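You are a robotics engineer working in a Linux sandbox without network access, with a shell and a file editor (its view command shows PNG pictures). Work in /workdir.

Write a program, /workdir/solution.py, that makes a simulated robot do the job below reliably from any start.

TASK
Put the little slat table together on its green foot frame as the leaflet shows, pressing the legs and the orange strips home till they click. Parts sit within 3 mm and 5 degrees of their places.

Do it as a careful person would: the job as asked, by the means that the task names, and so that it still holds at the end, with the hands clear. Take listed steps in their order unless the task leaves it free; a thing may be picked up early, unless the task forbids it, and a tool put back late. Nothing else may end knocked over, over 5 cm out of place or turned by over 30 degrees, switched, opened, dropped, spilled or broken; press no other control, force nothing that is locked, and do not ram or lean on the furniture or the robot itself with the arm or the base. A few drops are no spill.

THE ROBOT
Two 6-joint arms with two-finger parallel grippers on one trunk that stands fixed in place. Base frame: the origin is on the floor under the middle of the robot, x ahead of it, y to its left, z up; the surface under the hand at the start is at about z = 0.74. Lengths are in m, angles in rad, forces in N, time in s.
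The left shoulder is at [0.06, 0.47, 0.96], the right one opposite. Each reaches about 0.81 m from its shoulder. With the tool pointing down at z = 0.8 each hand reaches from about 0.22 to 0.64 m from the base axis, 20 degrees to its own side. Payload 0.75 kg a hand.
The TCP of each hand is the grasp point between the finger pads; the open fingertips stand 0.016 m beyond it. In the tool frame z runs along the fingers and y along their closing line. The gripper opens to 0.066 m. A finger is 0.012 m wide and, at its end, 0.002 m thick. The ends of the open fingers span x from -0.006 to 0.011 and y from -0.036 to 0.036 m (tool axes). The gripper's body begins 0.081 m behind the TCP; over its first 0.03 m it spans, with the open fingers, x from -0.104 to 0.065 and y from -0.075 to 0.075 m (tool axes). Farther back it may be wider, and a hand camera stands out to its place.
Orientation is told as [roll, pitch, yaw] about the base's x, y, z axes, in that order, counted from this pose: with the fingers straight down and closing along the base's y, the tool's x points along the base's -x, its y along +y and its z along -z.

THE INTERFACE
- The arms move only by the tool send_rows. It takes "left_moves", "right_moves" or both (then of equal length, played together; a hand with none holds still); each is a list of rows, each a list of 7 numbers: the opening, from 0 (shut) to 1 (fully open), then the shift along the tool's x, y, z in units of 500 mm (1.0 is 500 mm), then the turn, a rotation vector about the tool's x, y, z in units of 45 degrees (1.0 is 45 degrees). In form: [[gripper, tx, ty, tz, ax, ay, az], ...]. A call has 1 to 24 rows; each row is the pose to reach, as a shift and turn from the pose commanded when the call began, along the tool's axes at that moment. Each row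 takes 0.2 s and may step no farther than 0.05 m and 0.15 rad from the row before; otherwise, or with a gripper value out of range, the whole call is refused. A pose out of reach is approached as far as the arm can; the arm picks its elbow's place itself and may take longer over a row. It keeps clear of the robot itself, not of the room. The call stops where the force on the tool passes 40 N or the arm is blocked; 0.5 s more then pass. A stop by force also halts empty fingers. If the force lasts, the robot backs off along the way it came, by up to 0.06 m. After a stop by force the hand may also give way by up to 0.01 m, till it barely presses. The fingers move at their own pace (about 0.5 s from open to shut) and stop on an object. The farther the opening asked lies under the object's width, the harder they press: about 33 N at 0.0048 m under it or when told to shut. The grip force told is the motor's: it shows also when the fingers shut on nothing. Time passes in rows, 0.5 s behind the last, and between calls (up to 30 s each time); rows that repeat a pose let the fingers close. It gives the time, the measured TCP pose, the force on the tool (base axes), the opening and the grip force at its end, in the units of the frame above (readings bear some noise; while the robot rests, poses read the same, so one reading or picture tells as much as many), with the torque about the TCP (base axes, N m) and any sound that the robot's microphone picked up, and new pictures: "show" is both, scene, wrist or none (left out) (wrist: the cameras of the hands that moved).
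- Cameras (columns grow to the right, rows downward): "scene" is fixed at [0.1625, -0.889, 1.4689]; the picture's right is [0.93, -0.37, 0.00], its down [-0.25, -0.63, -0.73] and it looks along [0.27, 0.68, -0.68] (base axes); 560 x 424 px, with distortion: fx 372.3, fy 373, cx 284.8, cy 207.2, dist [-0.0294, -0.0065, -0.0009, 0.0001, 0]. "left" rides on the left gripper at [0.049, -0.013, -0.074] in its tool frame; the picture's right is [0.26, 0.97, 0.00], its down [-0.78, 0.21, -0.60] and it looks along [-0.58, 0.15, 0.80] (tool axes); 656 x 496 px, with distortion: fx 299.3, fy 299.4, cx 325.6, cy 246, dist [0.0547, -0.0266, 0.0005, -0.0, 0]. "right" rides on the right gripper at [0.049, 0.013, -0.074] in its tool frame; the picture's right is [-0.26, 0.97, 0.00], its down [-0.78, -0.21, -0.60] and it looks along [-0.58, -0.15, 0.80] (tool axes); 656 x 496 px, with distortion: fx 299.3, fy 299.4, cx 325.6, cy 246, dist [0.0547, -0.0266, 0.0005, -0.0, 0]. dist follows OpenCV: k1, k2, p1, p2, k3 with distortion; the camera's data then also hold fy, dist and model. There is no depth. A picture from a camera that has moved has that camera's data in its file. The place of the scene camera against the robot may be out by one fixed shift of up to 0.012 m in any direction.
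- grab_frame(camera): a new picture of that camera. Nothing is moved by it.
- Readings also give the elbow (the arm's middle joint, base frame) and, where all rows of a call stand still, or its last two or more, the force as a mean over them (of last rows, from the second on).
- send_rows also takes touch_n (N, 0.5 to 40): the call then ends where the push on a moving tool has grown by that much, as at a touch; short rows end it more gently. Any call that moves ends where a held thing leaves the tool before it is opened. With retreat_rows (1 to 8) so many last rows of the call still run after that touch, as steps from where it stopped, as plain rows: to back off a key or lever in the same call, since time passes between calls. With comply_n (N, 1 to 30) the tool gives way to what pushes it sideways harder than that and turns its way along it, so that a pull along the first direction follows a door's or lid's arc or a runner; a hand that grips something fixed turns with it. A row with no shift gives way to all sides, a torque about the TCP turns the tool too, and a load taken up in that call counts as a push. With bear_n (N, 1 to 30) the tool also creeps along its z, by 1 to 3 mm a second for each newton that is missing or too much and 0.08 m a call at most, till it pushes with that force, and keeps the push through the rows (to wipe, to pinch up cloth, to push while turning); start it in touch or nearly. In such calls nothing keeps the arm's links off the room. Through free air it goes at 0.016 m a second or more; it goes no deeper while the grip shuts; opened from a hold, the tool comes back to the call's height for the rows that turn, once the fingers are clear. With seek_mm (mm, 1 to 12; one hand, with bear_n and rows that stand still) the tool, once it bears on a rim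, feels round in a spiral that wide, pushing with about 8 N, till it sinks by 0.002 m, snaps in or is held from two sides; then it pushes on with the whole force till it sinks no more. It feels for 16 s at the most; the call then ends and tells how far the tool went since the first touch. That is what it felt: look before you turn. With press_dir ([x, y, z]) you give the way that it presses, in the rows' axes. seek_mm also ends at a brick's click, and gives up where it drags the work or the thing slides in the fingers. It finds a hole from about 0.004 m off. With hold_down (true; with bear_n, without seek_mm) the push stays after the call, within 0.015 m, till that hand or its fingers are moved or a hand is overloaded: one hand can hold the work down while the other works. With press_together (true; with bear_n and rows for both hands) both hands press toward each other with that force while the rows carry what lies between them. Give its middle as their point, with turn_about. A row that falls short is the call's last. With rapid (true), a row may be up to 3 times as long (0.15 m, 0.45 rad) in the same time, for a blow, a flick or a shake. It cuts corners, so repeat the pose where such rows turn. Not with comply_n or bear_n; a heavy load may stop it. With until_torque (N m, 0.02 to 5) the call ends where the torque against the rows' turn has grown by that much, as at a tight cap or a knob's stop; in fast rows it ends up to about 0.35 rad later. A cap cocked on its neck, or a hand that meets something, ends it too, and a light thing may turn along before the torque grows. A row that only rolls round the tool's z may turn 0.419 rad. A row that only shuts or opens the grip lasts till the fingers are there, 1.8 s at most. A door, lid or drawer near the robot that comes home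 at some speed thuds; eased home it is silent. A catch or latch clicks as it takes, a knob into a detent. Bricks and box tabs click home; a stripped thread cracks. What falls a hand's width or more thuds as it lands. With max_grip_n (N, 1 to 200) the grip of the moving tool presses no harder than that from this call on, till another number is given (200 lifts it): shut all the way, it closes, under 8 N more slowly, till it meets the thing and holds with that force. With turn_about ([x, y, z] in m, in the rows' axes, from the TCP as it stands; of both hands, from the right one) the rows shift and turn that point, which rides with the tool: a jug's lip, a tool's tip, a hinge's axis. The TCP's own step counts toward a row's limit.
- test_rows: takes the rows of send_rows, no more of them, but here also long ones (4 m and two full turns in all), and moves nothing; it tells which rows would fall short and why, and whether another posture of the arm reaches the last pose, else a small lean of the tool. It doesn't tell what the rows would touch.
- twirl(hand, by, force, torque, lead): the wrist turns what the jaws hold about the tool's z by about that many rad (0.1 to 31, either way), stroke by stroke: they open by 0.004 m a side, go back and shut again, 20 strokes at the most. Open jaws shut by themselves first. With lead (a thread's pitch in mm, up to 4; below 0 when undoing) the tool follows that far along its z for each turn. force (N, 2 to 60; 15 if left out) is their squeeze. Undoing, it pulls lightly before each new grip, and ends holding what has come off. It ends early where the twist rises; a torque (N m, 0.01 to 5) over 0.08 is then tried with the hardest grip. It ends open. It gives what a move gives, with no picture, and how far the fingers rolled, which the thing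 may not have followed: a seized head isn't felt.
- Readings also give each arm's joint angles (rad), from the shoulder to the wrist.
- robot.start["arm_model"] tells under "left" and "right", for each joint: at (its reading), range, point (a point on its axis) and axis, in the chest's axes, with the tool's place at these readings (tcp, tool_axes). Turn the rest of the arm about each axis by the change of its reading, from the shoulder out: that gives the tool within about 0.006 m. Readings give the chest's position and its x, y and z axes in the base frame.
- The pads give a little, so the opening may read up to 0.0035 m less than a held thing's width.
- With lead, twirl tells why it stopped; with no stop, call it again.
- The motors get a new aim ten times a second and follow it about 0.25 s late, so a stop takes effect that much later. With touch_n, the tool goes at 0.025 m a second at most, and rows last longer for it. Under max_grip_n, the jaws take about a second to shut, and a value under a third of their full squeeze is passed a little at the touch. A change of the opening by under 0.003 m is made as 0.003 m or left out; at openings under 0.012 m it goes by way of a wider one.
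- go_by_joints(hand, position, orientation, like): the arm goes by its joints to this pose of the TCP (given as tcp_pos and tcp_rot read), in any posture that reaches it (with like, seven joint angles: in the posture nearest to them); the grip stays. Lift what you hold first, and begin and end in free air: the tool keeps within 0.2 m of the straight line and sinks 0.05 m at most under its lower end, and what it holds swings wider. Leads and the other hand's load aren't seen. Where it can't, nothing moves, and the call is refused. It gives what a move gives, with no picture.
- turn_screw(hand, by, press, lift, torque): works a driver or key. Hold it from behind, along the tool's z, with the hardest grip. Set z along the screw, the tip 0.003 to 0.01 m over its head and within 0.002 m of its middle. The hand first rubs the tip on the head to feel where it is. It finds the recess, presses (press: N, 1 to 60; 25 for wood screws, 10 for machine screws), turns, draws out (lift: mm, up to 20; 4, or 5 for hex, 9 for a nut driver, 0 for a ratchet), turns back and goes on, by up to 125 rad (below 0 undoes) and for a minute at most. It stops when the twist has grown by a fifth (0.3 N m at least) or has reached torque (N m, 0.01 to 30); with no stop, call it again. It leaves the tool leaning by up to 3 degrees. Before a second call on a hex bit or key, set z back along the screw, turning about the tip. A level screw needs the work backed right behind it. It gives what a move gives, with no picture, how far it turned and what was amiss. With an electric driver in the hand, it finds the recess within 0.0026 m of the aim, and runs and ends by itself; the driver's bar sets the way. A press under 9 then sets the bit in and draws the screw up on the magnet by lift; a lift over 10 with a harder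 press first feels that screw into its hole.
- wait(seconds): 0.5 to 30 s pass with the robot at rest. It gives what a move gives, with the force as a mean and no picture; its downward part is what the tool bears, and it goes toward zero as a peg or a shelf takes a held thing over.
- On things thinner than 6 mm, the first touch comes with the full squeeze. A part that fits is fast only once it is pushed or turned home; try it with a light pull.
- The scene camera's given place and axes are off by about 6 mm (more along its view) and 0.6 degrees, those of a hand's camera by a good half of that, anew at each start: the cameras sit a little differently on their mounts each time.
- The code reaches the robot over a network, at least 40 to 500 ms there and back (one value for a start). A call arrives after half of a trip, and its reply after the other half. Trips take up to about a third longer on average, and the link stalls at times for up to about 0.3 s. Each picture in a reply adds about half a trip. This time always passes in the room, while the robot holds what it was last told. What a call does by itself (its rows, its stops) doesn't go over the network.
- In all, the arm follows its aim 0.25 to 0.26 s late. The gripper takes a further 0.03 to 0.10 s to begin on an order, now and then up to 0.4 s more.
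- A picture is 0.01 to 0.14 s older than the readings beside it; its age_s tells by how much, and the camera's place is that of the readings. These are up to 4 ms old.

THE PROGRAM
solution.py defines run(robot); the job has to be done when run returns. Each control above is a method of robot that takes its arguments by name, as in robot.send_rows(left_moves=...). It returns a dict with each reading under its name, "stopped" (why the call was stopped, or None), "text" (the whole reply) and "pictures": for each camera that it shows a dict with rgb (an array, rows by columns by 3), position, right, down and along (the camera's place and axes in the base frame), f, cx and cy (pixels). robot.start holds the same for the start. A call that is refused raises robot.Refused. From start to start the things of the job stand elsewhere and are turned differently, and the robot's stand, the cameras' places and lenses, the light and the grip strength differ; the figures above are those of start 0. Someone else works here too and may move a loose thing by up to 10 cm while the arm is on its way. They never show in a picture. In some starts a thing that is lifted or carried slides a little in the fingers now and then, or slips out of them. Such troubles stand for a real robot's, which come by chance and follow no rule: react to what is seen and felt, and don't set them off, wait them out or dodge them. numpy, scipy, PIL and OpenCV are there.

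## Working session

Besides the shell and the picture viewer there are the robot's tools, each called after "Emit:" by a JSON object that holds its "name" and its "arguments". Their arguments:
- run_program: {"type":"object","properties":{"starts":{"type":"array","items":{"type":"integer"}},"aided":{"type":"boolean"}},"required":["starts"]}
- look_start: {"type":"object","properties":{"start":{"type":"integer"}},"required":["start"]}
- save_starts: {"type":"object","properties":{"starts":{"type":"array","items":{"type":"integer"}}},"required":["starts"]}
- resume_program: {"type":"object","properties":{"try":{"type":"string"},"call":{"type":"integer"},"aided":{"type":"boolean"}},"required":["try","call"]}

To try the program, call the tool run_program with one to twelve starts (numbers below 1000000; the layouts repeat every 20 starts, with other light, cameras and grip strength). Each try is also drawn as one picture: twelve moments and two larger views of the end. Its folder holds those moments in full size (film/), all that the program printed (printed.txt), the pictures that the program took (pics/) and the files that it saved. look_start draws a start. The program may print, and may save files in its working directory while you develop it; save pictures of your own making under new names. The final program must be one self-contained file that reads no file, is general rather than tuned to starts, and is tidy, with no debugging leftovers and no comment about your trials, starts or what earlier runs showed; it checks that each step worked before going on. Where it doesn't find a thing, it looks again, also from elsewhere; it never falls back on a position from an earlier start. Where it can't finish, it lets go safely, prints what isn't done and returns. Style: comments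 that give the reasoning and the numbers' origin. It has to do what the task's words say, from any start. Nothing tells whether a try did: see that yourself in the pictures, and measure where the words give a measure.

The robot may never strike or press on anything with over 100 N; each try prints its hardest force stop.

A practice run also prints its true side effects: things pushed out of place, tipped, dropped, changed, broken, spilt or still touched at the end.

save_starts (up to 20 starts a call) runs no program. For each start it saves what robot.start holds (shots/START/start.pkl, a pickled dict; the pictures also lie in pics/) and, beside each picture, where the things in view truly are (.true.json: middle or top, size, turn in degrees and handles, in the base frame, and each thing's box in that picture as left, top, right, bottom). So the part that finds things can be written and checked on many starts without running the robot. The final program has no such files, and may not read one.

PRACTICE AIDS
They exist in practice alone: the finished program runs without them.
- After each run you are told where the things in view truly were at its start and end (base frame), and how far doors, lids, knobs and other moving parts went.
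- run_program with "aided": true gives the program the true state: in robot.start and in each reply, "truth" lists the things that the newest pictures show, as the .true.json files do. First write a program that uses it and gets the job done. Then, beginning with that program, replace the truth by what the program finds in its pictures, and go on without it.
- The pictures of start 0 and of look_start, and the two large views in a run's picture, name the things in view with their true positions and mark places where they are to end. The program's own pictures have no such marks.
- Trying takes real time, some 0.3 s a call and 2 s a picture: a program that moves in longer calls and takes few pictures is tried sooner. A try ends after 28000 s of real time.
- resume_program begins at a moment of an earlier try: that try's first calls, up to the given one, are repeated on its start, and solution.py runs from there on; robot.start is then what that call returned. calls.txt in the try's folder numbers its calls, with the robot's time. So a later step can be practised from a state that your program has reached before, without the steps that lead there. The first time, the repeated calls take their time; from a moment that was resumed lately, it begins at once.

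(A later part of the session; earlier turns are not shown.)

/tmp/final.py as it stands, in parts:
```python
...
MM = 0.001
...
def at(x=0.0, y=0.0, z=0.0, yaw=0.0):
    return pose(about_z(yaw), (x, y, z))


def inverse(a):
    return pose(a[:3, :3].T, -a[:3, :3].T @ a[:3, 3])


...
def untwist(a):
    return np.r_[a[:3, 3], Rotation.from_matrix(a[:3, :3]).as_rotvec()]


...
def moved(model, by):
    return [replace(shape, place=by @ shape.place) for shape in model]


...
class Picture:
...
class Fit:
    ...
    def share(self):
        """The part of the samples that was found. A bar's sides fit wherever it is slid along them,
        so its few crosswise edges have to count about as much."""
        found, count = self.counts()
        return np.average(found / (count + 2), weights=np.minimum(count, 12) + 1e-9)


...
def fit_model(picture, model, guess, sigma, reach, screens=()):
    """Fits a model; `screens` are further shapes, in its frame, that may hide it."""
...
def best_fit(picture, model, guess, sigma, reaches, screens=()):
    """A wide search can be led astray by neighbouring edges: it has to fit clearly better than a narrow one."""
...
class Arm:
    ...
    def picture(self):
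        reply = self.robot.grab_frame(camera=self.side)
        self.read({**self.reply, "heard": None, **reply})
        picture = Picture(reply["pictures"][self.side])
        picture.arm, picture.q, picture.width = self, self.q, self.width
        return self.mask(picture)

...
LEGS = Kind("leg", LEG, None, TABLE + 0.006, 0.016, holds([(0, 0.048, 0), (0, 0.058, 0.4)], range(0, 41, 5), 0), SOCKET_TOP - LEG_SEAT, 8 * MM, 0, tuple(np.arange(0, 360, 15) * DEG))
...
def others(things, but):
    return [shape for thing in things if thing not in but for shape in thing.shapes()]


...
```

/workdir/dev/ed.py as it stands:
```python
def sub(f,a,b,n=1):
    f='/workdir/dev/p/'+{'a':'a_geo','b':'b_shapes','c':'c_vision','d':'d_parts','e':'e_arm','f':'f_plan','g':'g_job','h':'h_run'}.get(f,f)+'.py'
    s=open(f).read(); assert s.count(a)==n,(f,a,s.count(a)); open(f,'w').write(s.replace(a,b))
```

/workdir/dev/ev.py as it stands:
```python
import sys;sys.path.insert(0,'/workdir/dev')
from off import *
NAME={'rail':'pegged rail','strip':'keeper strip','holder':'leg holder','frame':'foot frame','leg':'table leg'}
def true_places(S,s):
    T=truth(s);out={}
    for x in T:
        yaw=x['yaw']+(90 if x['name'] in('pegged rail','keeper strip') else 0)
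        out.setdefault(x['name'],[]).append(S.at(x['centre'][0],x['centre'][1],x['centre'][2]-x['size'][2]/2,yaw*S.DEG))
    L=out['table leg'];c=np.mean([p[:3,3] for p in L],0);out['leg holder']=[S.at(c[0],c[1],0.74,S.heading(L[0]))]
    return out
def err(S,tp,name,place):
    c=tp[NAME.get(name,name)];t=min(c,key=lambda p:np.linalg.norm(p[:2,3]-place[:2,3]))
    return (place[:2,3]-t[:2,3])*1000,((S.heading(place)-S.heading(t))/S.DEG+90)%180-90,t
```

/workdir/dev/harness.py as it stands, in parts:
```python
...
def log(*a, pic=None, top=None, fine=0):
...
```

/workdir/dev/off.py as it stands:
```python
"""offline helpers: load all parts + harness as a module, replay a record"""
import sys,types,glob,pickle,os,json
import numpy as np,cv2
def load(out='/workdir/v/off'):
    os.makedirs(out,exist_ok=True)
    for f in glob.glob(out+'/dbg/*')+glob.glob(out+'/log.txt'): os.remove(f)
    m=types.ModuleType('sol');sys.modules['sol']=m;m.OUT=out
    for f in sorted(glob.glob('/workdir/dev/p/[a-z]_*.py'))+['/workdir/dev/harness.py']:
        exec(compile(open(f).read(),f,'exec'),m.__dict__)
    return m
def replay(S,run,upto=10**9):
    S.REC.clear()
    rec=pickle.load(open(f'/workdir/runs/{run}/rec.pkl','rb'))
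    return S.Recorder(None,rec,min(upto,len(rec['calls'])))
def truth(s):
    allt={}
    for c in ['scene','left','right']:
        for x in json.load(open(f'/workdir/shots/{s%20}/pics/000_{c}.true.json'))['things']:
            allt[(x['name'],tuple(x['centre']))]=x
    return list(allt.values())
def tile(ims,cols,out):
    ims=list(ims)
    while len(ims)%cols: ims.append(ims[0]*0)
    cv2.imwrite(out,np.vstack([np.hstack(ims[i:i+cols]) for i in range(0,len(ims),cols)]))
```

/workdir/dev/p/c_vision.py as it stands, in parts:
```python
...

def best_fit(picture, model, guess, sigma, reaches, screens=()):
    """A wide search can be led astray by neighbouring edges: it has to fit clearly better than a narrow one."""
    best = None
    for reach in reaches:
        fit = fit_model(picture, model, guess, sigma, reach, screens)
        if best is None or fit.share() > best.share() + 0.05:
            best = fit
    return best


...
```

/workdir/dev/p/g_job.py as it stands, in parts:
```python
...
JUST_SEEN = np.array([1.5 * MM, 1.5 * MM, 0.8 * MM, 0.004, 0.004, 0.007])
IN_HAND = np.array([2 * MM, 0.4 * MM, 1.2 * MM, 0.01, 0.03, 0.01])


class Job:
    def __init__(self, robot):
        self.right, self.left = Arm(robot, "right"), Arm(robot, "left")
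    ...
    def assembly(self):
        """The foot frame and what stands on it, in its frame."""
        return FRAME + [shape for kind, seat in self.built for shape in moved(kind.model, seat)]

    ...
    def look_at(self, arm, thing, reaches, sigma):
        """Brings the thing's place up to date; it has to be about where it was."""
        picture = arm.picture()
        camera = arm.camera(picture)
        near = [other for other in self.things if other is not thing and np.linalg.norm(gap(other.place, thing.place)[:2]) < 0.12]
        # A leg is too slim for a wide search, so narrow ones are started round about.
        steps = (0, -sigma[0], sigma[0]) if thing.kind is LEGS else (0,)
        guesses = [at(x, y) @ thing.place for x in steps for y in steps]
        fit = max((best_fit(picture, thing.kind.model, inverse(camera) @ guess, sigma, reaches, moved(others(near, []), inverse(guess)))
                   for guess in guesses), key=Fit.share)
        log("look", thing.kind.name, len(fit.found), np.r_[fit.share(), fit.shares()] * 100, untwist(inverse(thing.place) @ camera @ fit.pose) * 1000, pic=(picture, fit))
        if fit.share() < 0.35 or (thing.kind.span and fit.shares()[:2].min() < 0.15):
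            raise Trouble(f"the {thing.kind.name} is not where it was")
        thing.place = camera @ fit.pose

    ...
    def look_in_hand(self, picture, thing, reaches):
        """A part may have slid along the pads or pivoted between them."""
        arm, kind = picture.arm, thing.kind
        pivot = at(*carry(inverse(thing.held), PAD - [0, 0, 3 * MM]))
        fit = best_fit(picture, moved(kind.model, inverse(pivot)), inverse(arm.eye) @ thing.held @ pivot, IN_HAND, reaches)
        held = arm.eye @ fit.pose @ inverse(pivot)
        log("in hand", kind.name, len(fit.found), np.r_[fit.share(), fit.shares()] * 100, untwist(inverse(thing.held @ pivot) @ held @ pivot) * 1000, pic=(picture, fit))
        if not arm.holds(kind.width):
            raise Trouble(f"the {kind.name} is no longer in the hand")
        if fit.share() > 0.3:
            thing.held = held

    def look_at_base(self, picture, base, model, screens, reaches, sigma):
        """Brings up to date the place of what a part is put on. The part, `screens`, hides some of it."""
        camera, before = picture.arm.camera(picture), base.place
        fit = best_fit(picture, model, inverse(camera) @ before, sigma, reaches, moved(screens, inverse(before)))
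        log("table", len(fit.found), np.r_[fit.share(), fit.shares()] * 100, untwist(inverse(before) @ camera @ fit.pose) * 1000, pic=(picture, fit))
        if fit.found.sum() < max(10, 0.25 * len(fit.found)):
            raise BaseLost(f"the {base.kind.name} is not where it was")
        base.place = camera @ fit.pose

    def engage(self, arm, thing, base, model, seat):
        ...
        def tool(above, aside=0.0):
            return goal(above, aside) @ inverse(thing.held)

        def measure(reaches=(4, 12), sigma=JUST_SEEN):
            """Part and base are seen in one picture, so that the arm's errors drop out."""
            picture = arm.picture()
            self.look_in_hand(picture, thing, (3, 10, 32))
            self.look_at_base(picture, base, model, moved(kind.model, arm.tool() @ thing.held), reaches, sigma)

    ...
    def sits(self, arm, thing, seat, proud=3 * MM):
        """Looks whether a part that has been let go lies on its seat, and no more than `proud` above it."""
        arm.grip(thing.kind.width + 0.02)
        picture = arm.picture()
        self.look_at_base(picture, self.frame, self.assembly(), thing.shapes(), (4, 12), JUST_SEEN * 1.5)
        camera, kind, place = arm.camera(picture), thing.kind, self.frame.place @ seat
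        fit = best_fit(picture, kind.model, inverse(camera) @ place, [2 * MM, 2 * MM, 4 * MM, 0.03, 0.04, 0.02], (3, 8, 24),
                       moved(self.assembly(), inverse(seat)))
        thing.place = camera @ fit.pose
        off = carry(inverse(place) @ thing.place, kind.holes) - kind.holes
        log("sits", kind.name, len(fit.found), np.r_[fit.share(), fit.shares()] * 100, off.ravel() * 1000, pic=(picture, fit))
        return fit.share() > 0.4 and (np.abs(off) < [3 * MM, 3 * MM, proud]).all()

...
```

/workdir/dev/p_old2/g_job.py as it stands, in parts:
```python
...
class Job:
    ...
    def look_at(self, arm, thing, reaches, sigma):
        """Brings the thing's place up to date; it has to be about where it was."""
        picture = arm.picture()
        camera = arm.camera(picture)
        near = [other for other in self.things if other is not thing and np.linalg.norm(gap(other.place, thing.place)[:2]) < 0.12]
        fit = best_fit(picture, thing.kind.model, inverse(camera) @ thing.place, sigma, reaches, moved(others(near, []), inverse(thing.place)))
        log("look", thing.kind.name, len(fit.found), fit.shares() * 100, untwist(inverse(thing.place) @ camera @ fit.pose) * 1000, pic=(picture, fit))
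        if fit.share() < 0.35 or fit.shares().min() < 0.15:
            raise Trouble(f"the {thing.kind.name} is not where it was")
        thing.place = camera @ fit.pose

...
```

```bash
cd /workdir/runs; cat > /tmp/legz.py <<'E'
import pickle,sys,numpy as np,re
for d in sys.argv[1:]:
    R=pickle.load(open(d+'/rec.pkl','rb'))['calls'];kind='';out=[];first=False
    for l in open(d+'/log.txt'):
        w=l.split()
        if len(w)<3: continue
        if w[1]=='HOLD': kind=w[2];first=True
        if w[1]=='holes' and kind=='leg':
            n=int(w[0][1:])-1;A=np.array(re.findall(r'\[([-\d\. ]+)\]',l)[0].split(),float)
            T=R[n][2]['truth'];p=np.array(R[n][2].get('right_tcp_pos'))
            L=min((x for x in T if x['name']=='table leg'),key=lambda x:np.linalg.norm(np.array(x['centre'])-p),default=None)
            if L: out.append(('|' if first else '')+'%.1f/%.0f'%(A[2],(L['foot_top_z'][0]-0.774)*1000))
            first=False
    print(d[-3:],' '.join(out))
E
python /tmp/legz.py 020_* 022_*; grep -v nudge 022_start308/log.txt | awk '{n=substr($1,2)+0} n>=100 && n<=275' | grep -E "holes|hover|TROUBLE|HOLD|laid|table" | cut -c1-130 | head -70
```

```text
#113 table 68 [46.3 58.8 48.8 31.2] [-1.1 -1.0 -0.3 -0.9 1.5 -14.1] [019]
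#115 table 65 [40.3 47.4 36.1 37.5] [-0.5 -0.6 0.1 0.1 -0.2 -0.9] [021]
#119 hover [-0.4 -0.3 -3.0 -8.6 -6.6 -15.6] 
#124 table 58 [42.0 47.1 29.0 50.0] [0.1 0.1 -0.1 -0.2 0.4 0.8] [023]
#124 holes [2.8 -0.3 2.9 2.8 -0.3 2.9] 
#127 table 55 [36.3 43.8 27.6 37.5] [-0.2 0.2 -0.1 -0.3 0.4 -1.1] [025]
#127 holes [3.3 -0.5 2.1 3.3 -0.5 2.1] 
#129 table 63 [47.1 52.6 32.4 56.2] [0.3 0.1 0.2 0.3 -0.4 -0.8] [027]
#137 hover [0.4 0.2 -4.3 -2.2 -15.0 -4.0] 
#142 table 56 [37.7 46.7 22.6 43.8] [-0.1 -0.1 0.0 0.0 -0.0 1.3] [029]
#142 holes [3.6 0.4 2.4 3.6 0.4 2.4] 
#145 table 53 [34.8 30.8 23.3 50.0] [0.1 0.3 0.1 0.2 0.1 0.8] [031]
#145 holes [3.8 0.3 2.2 3.8 0.3 2.2] 
#148 table 56 [31.8 37.5 26.7 31.2] [-0.5 -0.5 0.2 0.5 -0.5 -1.2] [033]
#156 hover [-0.4 -0.0 -3.4 -5.2 -14.0 -11.7] 
#161 table 49 [28.2 16.7 22.2 43.8] [0.0 0.5 -0.0 -0.1 0.2 -0.1] [035]
#161 holes [3.1 -0.1 2.0 3.1 -0.1 2.0] 
#164 table 46 [32.2 10.0 23.1 56.2] [0.3 0.3 0.0 0.0 0.0 0.0] [037]
#164 holes [4.0 -0.0 2.2 4.0 -0.0 2.2] 
#168 table 53 [37.3 33.3 28.6 50.0] [-0.2 0.0 -0.2 -0.5 0.8 1.2] [039]
#172 hover [0.1 0.6 -2.6 -2.0 -7.8 -8.7] 
#177 table 44 [27.5 10.0 16.7 50.0] [0.1 -0.4 0.1 0.2 -0.2 -0.8] [041]
#177 holes [3.4 0.0 2.5 3.4 0.0 2.5] 
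#180 table 40 [26.6 0.0 22.7 43.8] [0.1 0.2 0.1 0.1 0.2 -0.5] [043]
#180 holes [3.8 -0.2 1.9 3.8 -0.2 1.9] 
#180 TROUBLE the leg does not go onto its seat 
#183 table 70 [83.2 86.4 80.0 0.0] [1.4 -1.2 0.5 -0.8 0.2 3.8] [045]
#187 table 57 [83.4 93.5 73.3 0.0] [-1.1 0.4 -0.5 -0.1 -1.2 -1.7] [047]
#195 hover [-1.0 2.2 -4.9 -1.5 -5.0 -24.2] 
#200 table 57 [79.7 84.4 75.0 0.0] [-1.7 0.7 -0.1 -0.4 -0.5 -0.1] [049]
#200 holes [1.2 0.4 -8.7 1.2 0.4 -8.7] 
#201 laid [-2.3 0.9 -1.8 2.3 4.3 2.5] 
#203 HOLD leg 1.1 right [-2.3 -349.1] 
#218 table 71 [49.3 58.8 45.5 43.8] [0.6 -0.3 -0.3 -0.8 0.4 -0.1] [054]
#221 table 65 [42.0 44.4 37.8 43.8] [-0.5 -0.4 -0.1 -0.3 0.0 -0.1] [056]
#225 hover [0.5 -0.2 -3.2 2.6 0.2 6.4] 
#230 table 59 [37.1 44.4 35.5 31.2] [0.2 -0.6 -0.0 0.1 -0.4 1.8] [058]
#230 holes [4.4 0.7 2.9 4.4 0.7 2.9] 
#233 table 56 [30.8 37.5 30.0 25.0] [0.1 0.3 0.2 0.5 -0.6 1.8] [060]
#233 holes [5.2 0.6 3.3 5.2 0.6 3.3] 
#239 table 60 [37.4 42.1 38.7 31.2] [0.2 -0.4 0.0 0.0 -0.3 -1.6] [062]
#247 hover [-0.7 -1.6 -3.9 -5.0 -15.1 2.6] 
#252 table 52 [39.0 35.7 25.0 56.2] [-0.7 0.1 0.1 0.1 -0.1 -0.6] [064]
#252 holes [3.9 -0.4 2.5 3.9 -0.4 2.5] 
#255 table 47 [37.3 33.3 28.0 50.0] [-0.0 -0.1 -0.0 -0.1 0.2 -0.5] [066]
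#255 holes [4.2 -0.6 2.7 4.2 -0.6 2.7] 
#258 table 52 [38.0 46.2 31.0 37.5] [0.1 0.1 -0.1 -0.4 0.5 -1.5] [068]
#259 hover [0.7 -0.2 -3.9 -5.1 -6.1 -6.6] 
#264 table 45 [28.9 20.0 20.0 43.8] [-0.5 -0.0 -0.0 -0.1 -0.1 -1.8] [070]
#264 holes [3.4 -0.6 2.6 3.4 -0.6 2.6] 
#267 table 40 [26.8 11.1 19.0 43.8] [0.1 -0.3 -0.1 -0.1 -0.3 -0.0] [072]
#267 holes [4.9 -0.7 3.0 4.9 -0.7 3.0] 
#271 table 45 [20.5 0.0 15.4 37.5] [0.0 0.3 0.0 0.0 -0.1 -0.7] [074]
#271 TROUBLE the foot frame is not where it was 
#274 table 90 [82.1 80.0 84.2 0.0] [-0.3 1.1 0.0 1.5 -1.7 -9.5] [076]Traceback (most recent call last):
  File "/tmp/legz.py", line 11, in <module>
    L=min((x for x in T if x['name']=='table leg'),key=lambda x:np.linalg.norm(np.array(x['centre'])-p),default=None)
  File "/tmp/legz.py", line 11, in <lambda>
    L=min((x for x in T if x['name']=='table leg'),key=lambda x:np.linalg.norm(np.array(x['centre'])-p),default=None)
                                                                               ~~~~~~~~~~~~~~~~~~~~~^~
TypeError: unsupported operand type(s) for -: 'float' and 'NoneType'
```

```bash
cd /workdir/runs; sed -i "s/p=np.array(R\[n\]\[2\].get('right_tcp_pos'))/m=max(i for i in range(n) if R[i][0]=='send_rows');T=T or R[m][2]['truth'];p=np.array(R[m][2].get('right_tcp_pos') or R[m][2].get('left_tcp_pos'))/" /tmp/legz.py; python /tmp/legz.py 020_* 022_*; python - <<'E'
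import cv2,numpy as np
ims=[cv2.imread(f'022_start308/dbg/{n:03d}.jpg')[:330,330:660] for n in (18,19,21,22,23,43)]
cv2.imwrite('/tmp/a.jpg',cv2.resize(np.vstack([np.hstack(ims[:3]),np.hstack(ims[3:])]),None,fx=1.3,fy=1.3))
E
```

```text
302 |-6.3/-10 |-10.9/-13 |-7.2/-8 |-7.6/-9
303 |-5.1/-7 |-7.3/-10 |-5.8/-7 |-7.8/-10
305 |-7.8/-10 |-7.4/-10 |-6.4/-9 |-6.8/-8
306 |-8.1/-9 |-8.8/-10 |-7.6/-8 |-8.0/-9
307 
308 
309 |-9.9/-10 |-9.0/-11 |1.3/0 1.5/0 -7.8/-9 |-6.2/-8
311 |-8.3/-9 |-5.5/-8 |-7.4/-8 |-5.9/-8
312 |-6.4/-7 |-7.2/-8 |-7.8/-9 |-7.3/-8
314 |-3.8/-3 |-2.1/-2 -6.0/-6 |-8.7/-9 |-9.5/-10
315 
316 |-7.5/-10 |-8.7/-10 |-7.5/-9 |-7.6/-10
307 |-7.9/-9 |-8.0/-9 |-8.1/-9 |-7.1/-8
308 |-9.9/-11 |2.9/0 2.1/0 2.4/0 2.2/0 2.0/0 2.2/-1 2.5/0 1.9/-1 -8.7/-19 |2.9/0 3.3/0 2.5/0 2.7/0 2.6/0 3.0/0 -8.9/-18 |-11.7/-14 |-8.8/-10 |-7.0/-9
309 |-5.3/-7 |-5.6/-7 |-6.9/-17 |-6.8/-9
317 |-9.0/-11 |-7.5/-9 |-8.5/-10 |-8.2/-9
318 |-6.8/-8 |-8.6/-10 |-8.0/-9 |-7.2/-9
319 |-7.2/-8 |-0.7/-2 -9.4/-10 |-8.5/-10 |-9.4/-11
320 |-6.4/-8 |-6.7/-8 |-6.4/-8 |-8.7/-9
321 |-11.0/-12 |-10.4/-12 |-6.2/-8 |-8.1/-10
324 |-8.2/-9 |-5.5/-7 |-7.6/-8 |-7.3/-8
327 |-7.7/-9 |-7.1/-8 |-6.6/-8 |-5.5/-6
330 |-4.4/-6 |-7.7/-11 |-8.2/-10 |-11.1/-13
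333 |-8.6/-10 |-6.9/-8 |-5.8/-8 |-6.8/-8
```

View /tmp/a.jpg

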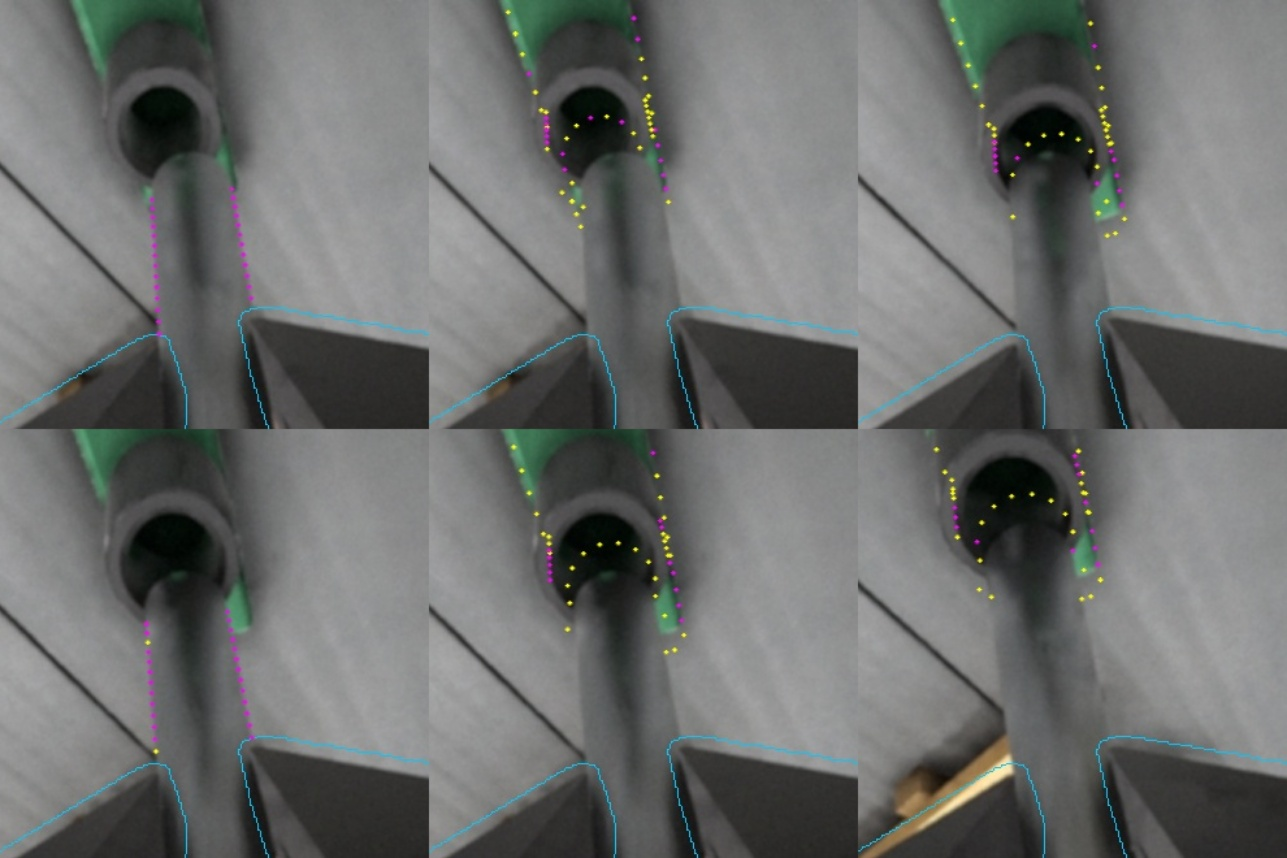

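```bash
cd /workdir/dev; python - <<'E'
from ed import sub
sub('c','''def best_fit(picture, model, guess, sigma, reaches, screens=()):
    """A wide search can be led astray by neighbouring edges: it has to fit clearly better than a narrow one."""
    best = None
    for reach in reaches:
        fit = fit_model(picture, model, guess, sigma, reach, screens)
''','''def best_fit(picture, model, guess, sigma, reaches, screens=(), shifts=()):
    """A wide search can be led astray by neighbouring edges: it has to fit clearly better than a
    narrow one. Small features cannot be searched widely at all; for them, narrow searches are
    started from the guess moved by each of the `shifts`."""
    best = None
    for shift, reach in [(at(), reach) for reach in reaches] + [(at(*shift), 8) for shift in shifts]:
        fit = fit_model(picture, model, guess @ shift, sigma, reach, moved(screens, inverse(shift)))
''')
sub('g','''        # A leg is too slim for a wide search, so narrow ones are started round about.
        steps = (0, -sigma[0], sigma[0]) if thing.kind is LEGS else (0,)
        guesses = [at(x, y) @ thing.place for x in steps for y in steps]
        fit = max((best_fit(picture, thing.kind.model, inverse(camera) @ guess, sigma, reaches, moved(others(near, []), inverse(guess)))
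                   for guess in guesses), key=Fit.share)
''','''        fit = best_fit(picture, thing.kind.model, inverse(camera) @ thing.place, sigma, reaches,
                       moved(others(near, []), inverse(thing.place)), ROUND_ABOUT if thing.kind is LEGS else ())
''')
sub('g','''IN_HAND = np.array([2 * MM, 0.4 * MM, 1.2 * MM, 0.01, 0.03, 0.01])
''','''IN_HAND = np.array([2 * MM, 0.4 * MM, 1.2 * MM, 0.01, 0.03, 0.01])
# Where else to start a fit of a leg or a socket; each start catches what lies within 2.5 mm of it.
ROUND_ABOUT = [(x * MM, y * MM, 0) for x in (-4.5, 0, 4.5) for y in (-4.5, 0, 4.5) if x or y]
SLID_ALONG = [(0, 0, z * MM) for z in range(-27, 10, 3) if z]
''')
sub('g','inverse(arm.eye) @ thing.held @ pivot, IN_HAND, reaches)','''inverse(arm.eye) @ thing.held @ pivot, IN_HAND, reaches,
                       shifts=SLID_ALONG if kind is LEGS else ())''')
sub('g','''    def look_at_base(self, picture, base, model, screens, reaches, sigma):
        """Brings up to date the place of what a part is put on. The part, `screens`, hides some of it."""
        camera, before = picture.arm.camera(picture), base.place
        fit = best_fit(picture, model, inverse(camera) @ before, sigma, reaches, moved(screens, inverse(before)))
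''','''    def look_at_base(self, picture, base, model, kind, place, reaches, sigma):
        """Brings up to date the place of what a part is put on. The part, at `place`, hides some of it."""
        camera, before = picture.arm.camera(picture), base.place
        fit = best_fit(picture, model, inverse(camera) @ before, sigma, reaches,
                       moved(kind.model, inverse(before) @ place), ROUND_ABOUT if kind is LEGS else ())
''')
sub('g','base, model, moved(kind.model, arm.tool() @ thing.held), reaches','base, model, kind, arm.tool() @ thing.held, reaches')
sub('g','self.assembly(), thing.shapes(), (4, 12)','self.assembly(), thing.kind, thing.place, (4, 12)')
E
cat > t_multi.py <<'E'
import sys,time,re;sys.path.insert(0,'/workdir/dev')
from ev import *
S=load('/workdir/v/off'+sys.argv[1]);np.set_printoptions(precision=1,suppress=True)
def shapes(m): return [getattr(S,n)(**d) for n,d in m]
class A: pass
for run in sorted(os.path.basename(d) for p in sys.argv[2:] for d in glob.glob('/workdir/runs/'+p))[int(sys.argv[1])::2]:
    R=pickle.load(open(f'/workdir/runs/{run}/rec.pkl','rb'))['calls'];kind='';out=[]
    for l in open(f'/workdir/runs/{run}/log.txt'):
        w=l.split()
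        if len(w)<3: continue
        if w[1]=='HOLD': kind=w[2]
        if kind=='leg' and w[1] in('in','table'):
            D=pickle.load(open(f'/workdir/runs/{run}/dbg/{w[-1][1:-1]}.pkl','rb'));r=R[D['call']][2]
            pic=S.Picture(list(r['pictures'].values())[0]);pic.covered=np.unpackbits(D['covered']).reshape(pic.covered.shape)
            m,g,sg,_,sc=D['args'][0];m,sc=shapes(m),shapes(sc)
            a=S.best_fit(pic,m,g,sg,(3,10,32) if w[1]=='in' else (4,12),sc);b=S.best_fit(pic,m,g,sg,(3,10,32) if w[1]=='in' else (4,12),sc,S.SLID_ALONG if w[1]=='in' else S.ROUND_ABOUT)
            d=S.untwist(S.inverse(a.pose)@b.pose)[:3]*1000
            if np.abs(d).max()>1: out.append(f'{w[0]}{w[1][0]} {a.share()*100:.0f}>{b.share()*100:.0f} {d}')
    print(run[-3:],'; '.join(out[:7]),flush=True)
E
(python t_multi.py 0 '022_*' 021* > /tmp/tp0 2>&1 & python t_multi.py 1 '022_*' 021* > /tmp/tp1 2>&1; wait); cat /tmp/tp0 /tmp/tp1 | cut -c1-300
```

```text
315 #202i 77>83 [ 0.1 -0.   2.3]
308 #113t 46>57 [ 1.7 -3.6  0.1]; #115t 40>48 [ 1.5 -3.1 -0.2]; #127t 36>47 [ 0.7 -5.1 -0.2]; #148t 32>49 [ 1.2 -4.4 -0.3]; #161t 28>47 [ 0.5 -5.6 -0.1]; #164i 56>65 [-1.  -0.   6.2]; #164t 32>48 [ 0.7 -5.7 -0.2]
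317 #140t 58>65 [ 0.1 -1.3  1.5]
319 #109t 67>73 [-0.6 -1.6  0.7]; #149t 62>69 [-0.3 -1.4  0.4]
321 #176t 56>65 [-0.5 -1.6  0.8]
327 
333 
307 
309 #152i 36>76 [ 0.1  0.  -8.5]; #154i 35>73 [-0.   0.  -8.6]; #162i 29>66 [ 0.2 -0.  -8.6]
318 #124t 55>65 [-1.  -2.8 -0.6]
320 
324 
330 #70i 57>71 [-0.   0.  -5.8]; #70t 66>71 [ 0.2 -1.   0.5]
```

```bash
cd /workdir/runs; grep -E "^#(6[0-9]|7[0-9]|8[0-5]) " 022_start330/log.txt | grep -v nudge | cut -c1-140; python - <<'E'
import cv2,numpy as np,re
L=[l for l in open('022_start330/log.txt') if 'in hand leg' in l][:3]
ims=[cv2.imread('022_start330/dbg/%s.jpg'%l.split()[-1][1:-1])[:,330:660] for l in L]
cv2.imwrite('/tmp/a.jpg',np.hstack(ims))
E
```

```text
#60 look leg 77 [81.3 76.9 69.2 96.5] [0.1 -0.1 -0.1 -0.0 -0.2 0.0] [007]
#62 look leg 63 [70.8 60.0 50.0 83.9] [-0.7 0.6 0.4 -0.0 0.8 -0.0] [008]
#64 gripped 14.3 [1.4 0.1 -0.1 0.5 0.9 -1.0] 
#67 in hand leg 54 [60.6 0.0 25.0 93.6] [0.2 -0.1 0.0 -1.0 7.9 -0.0] [009]
#67 table 40 [64.1 78.6 47.1 66.7] [-1.3 -1.5 -0.0 -0.2 0.1 5.5] [010]
#70 in hand leg 54 [57.5 20.0 12.5 89.4] [-0.0 0.0 0.2 0.1 5.8 0.0] [011]
#70 table 46 [66.0 53.3 57.1 87.5] [-0.2 -0.4 0.1 0.3 -0.5 -0.5] [012]
#75 hover [-0.2 0.0 -2.4 0.2 -3.5 -6.6] 
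#79 engaged [-0.6 0.3 4.5 -1.3 -5.0 -0.1] [-4.5 -4.9 0.6] 
#80 in hand leg 54 [64.2 0.0 37.5 93.6] [0.0 -0.0 0.5 0.9 2.3 -0.0] [013]
#80 table 45 [69.0 61.5 63.6 81.2] [-0.0 -0.1 0.3 1.0 -0.6 -0.1] [014]
#80 holes [0.6 -0.3 -4.4 0.6 -0.3 -4.4] 
#82 push 5 [0.0 0.1 -0.4] [1.2 1.3 6.3] 
#83 push 9 [0.0 0.2 -0.6] [1.7 1.2 11.3] 
#84 push 13 [-0.2 0.2 -0.8] [2.2 1.1 15.4] 
#85 push 17 [-0.8 -0.5 -1.2] [6.3 5.4 16.9] 
```

View /tmp/a.jpg

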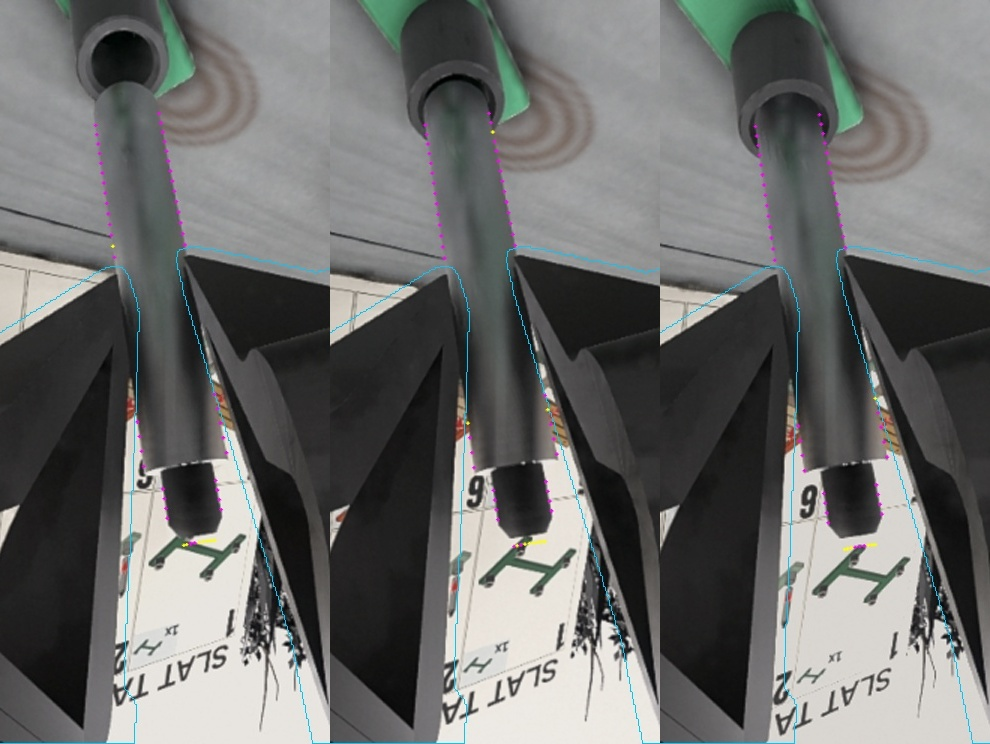

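```bash
cd /workdir/dev; ls; wc -l p/*; cat final.py; cat mk.sh; cat ed.py
```

```text
a2.py
a2b.py
a3.py
a4.py
a5.py
a6.py
crop.py
dbg.py
dims.py
e1.py
e2.py
e3.py
e4.py
e5.py
e6.py
e7.py
ed.py
ev.py
final.py
fing.pkl
fing.py
fing2.py
fing3.py
harness.py
head.txt
k1.py
k2.py
kin0.py
lay.py
lib0.py
mk.sh
mm.py
mont.py
off.py
p
p_old1
p_old2
plan.sh
plot.py
stats.py
t_dims.py
t_dims2.py
t_drive.py
t_exp.py
t_joint.py
t_kin.py
t_kin2.py
t_leg.py
t_move.py
t_multi.py
t_plan.py
t_search.py
t_share.py
t_survey.py
tr.sh
vis0.py
vis1.py
x1.py
x2.py
x3.py
x4.py
x5.py
x6.py
xa.py
xb.py
   79 p/a_geo.py
  147 p/b_shapes.py
  254 p/c_vision.py
   37 p/d_parts.py
  353 p/e_arm.py
  227 p/f_plan.py
  497 p/g_job.py
   12 p/h_run.py
 1606 total
# builds the final file: the parts without their log and checkpoint lines
import glob,re,sys
src=open('/workdir/dev/head.txt').read()+''.join(open(f).read() for f in sorted(glob.glob('/workdir/dev/p/[a-z]_*.py')))
src=''.join(l for l in src.splitlines(True) if not re.match(r'\s*(log|checkpoint)\(',l))
open(sys.argv[1] if len(sys.argv)>1 else '/workdir/solution.py','w').write(src);compile(src,'s','exec')
#!/bin/bash
# mk.sh experiment.py : builds solution.py from the parts, the harness and an experiment
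cd /workdir; cat dev/p/[a-z]_*.py dev/harness.py $1 > solution.py; python -m py_compile solution.py
def sub(f,a,b,n=1):
    f='/workdir/dev/p/'+{'a':'a_geo','b':'b_shapes','c':'c_vision','d':'d_parts','e':'e_arm','f':'f_plan','g':'g_job','h':'h_run'}.get(f,f)+'.py'
    s=open(f).read(); assert s.count(a)==n,(f,a,s.count(a)); open(f,'w').write(s.replace(a,b))
```

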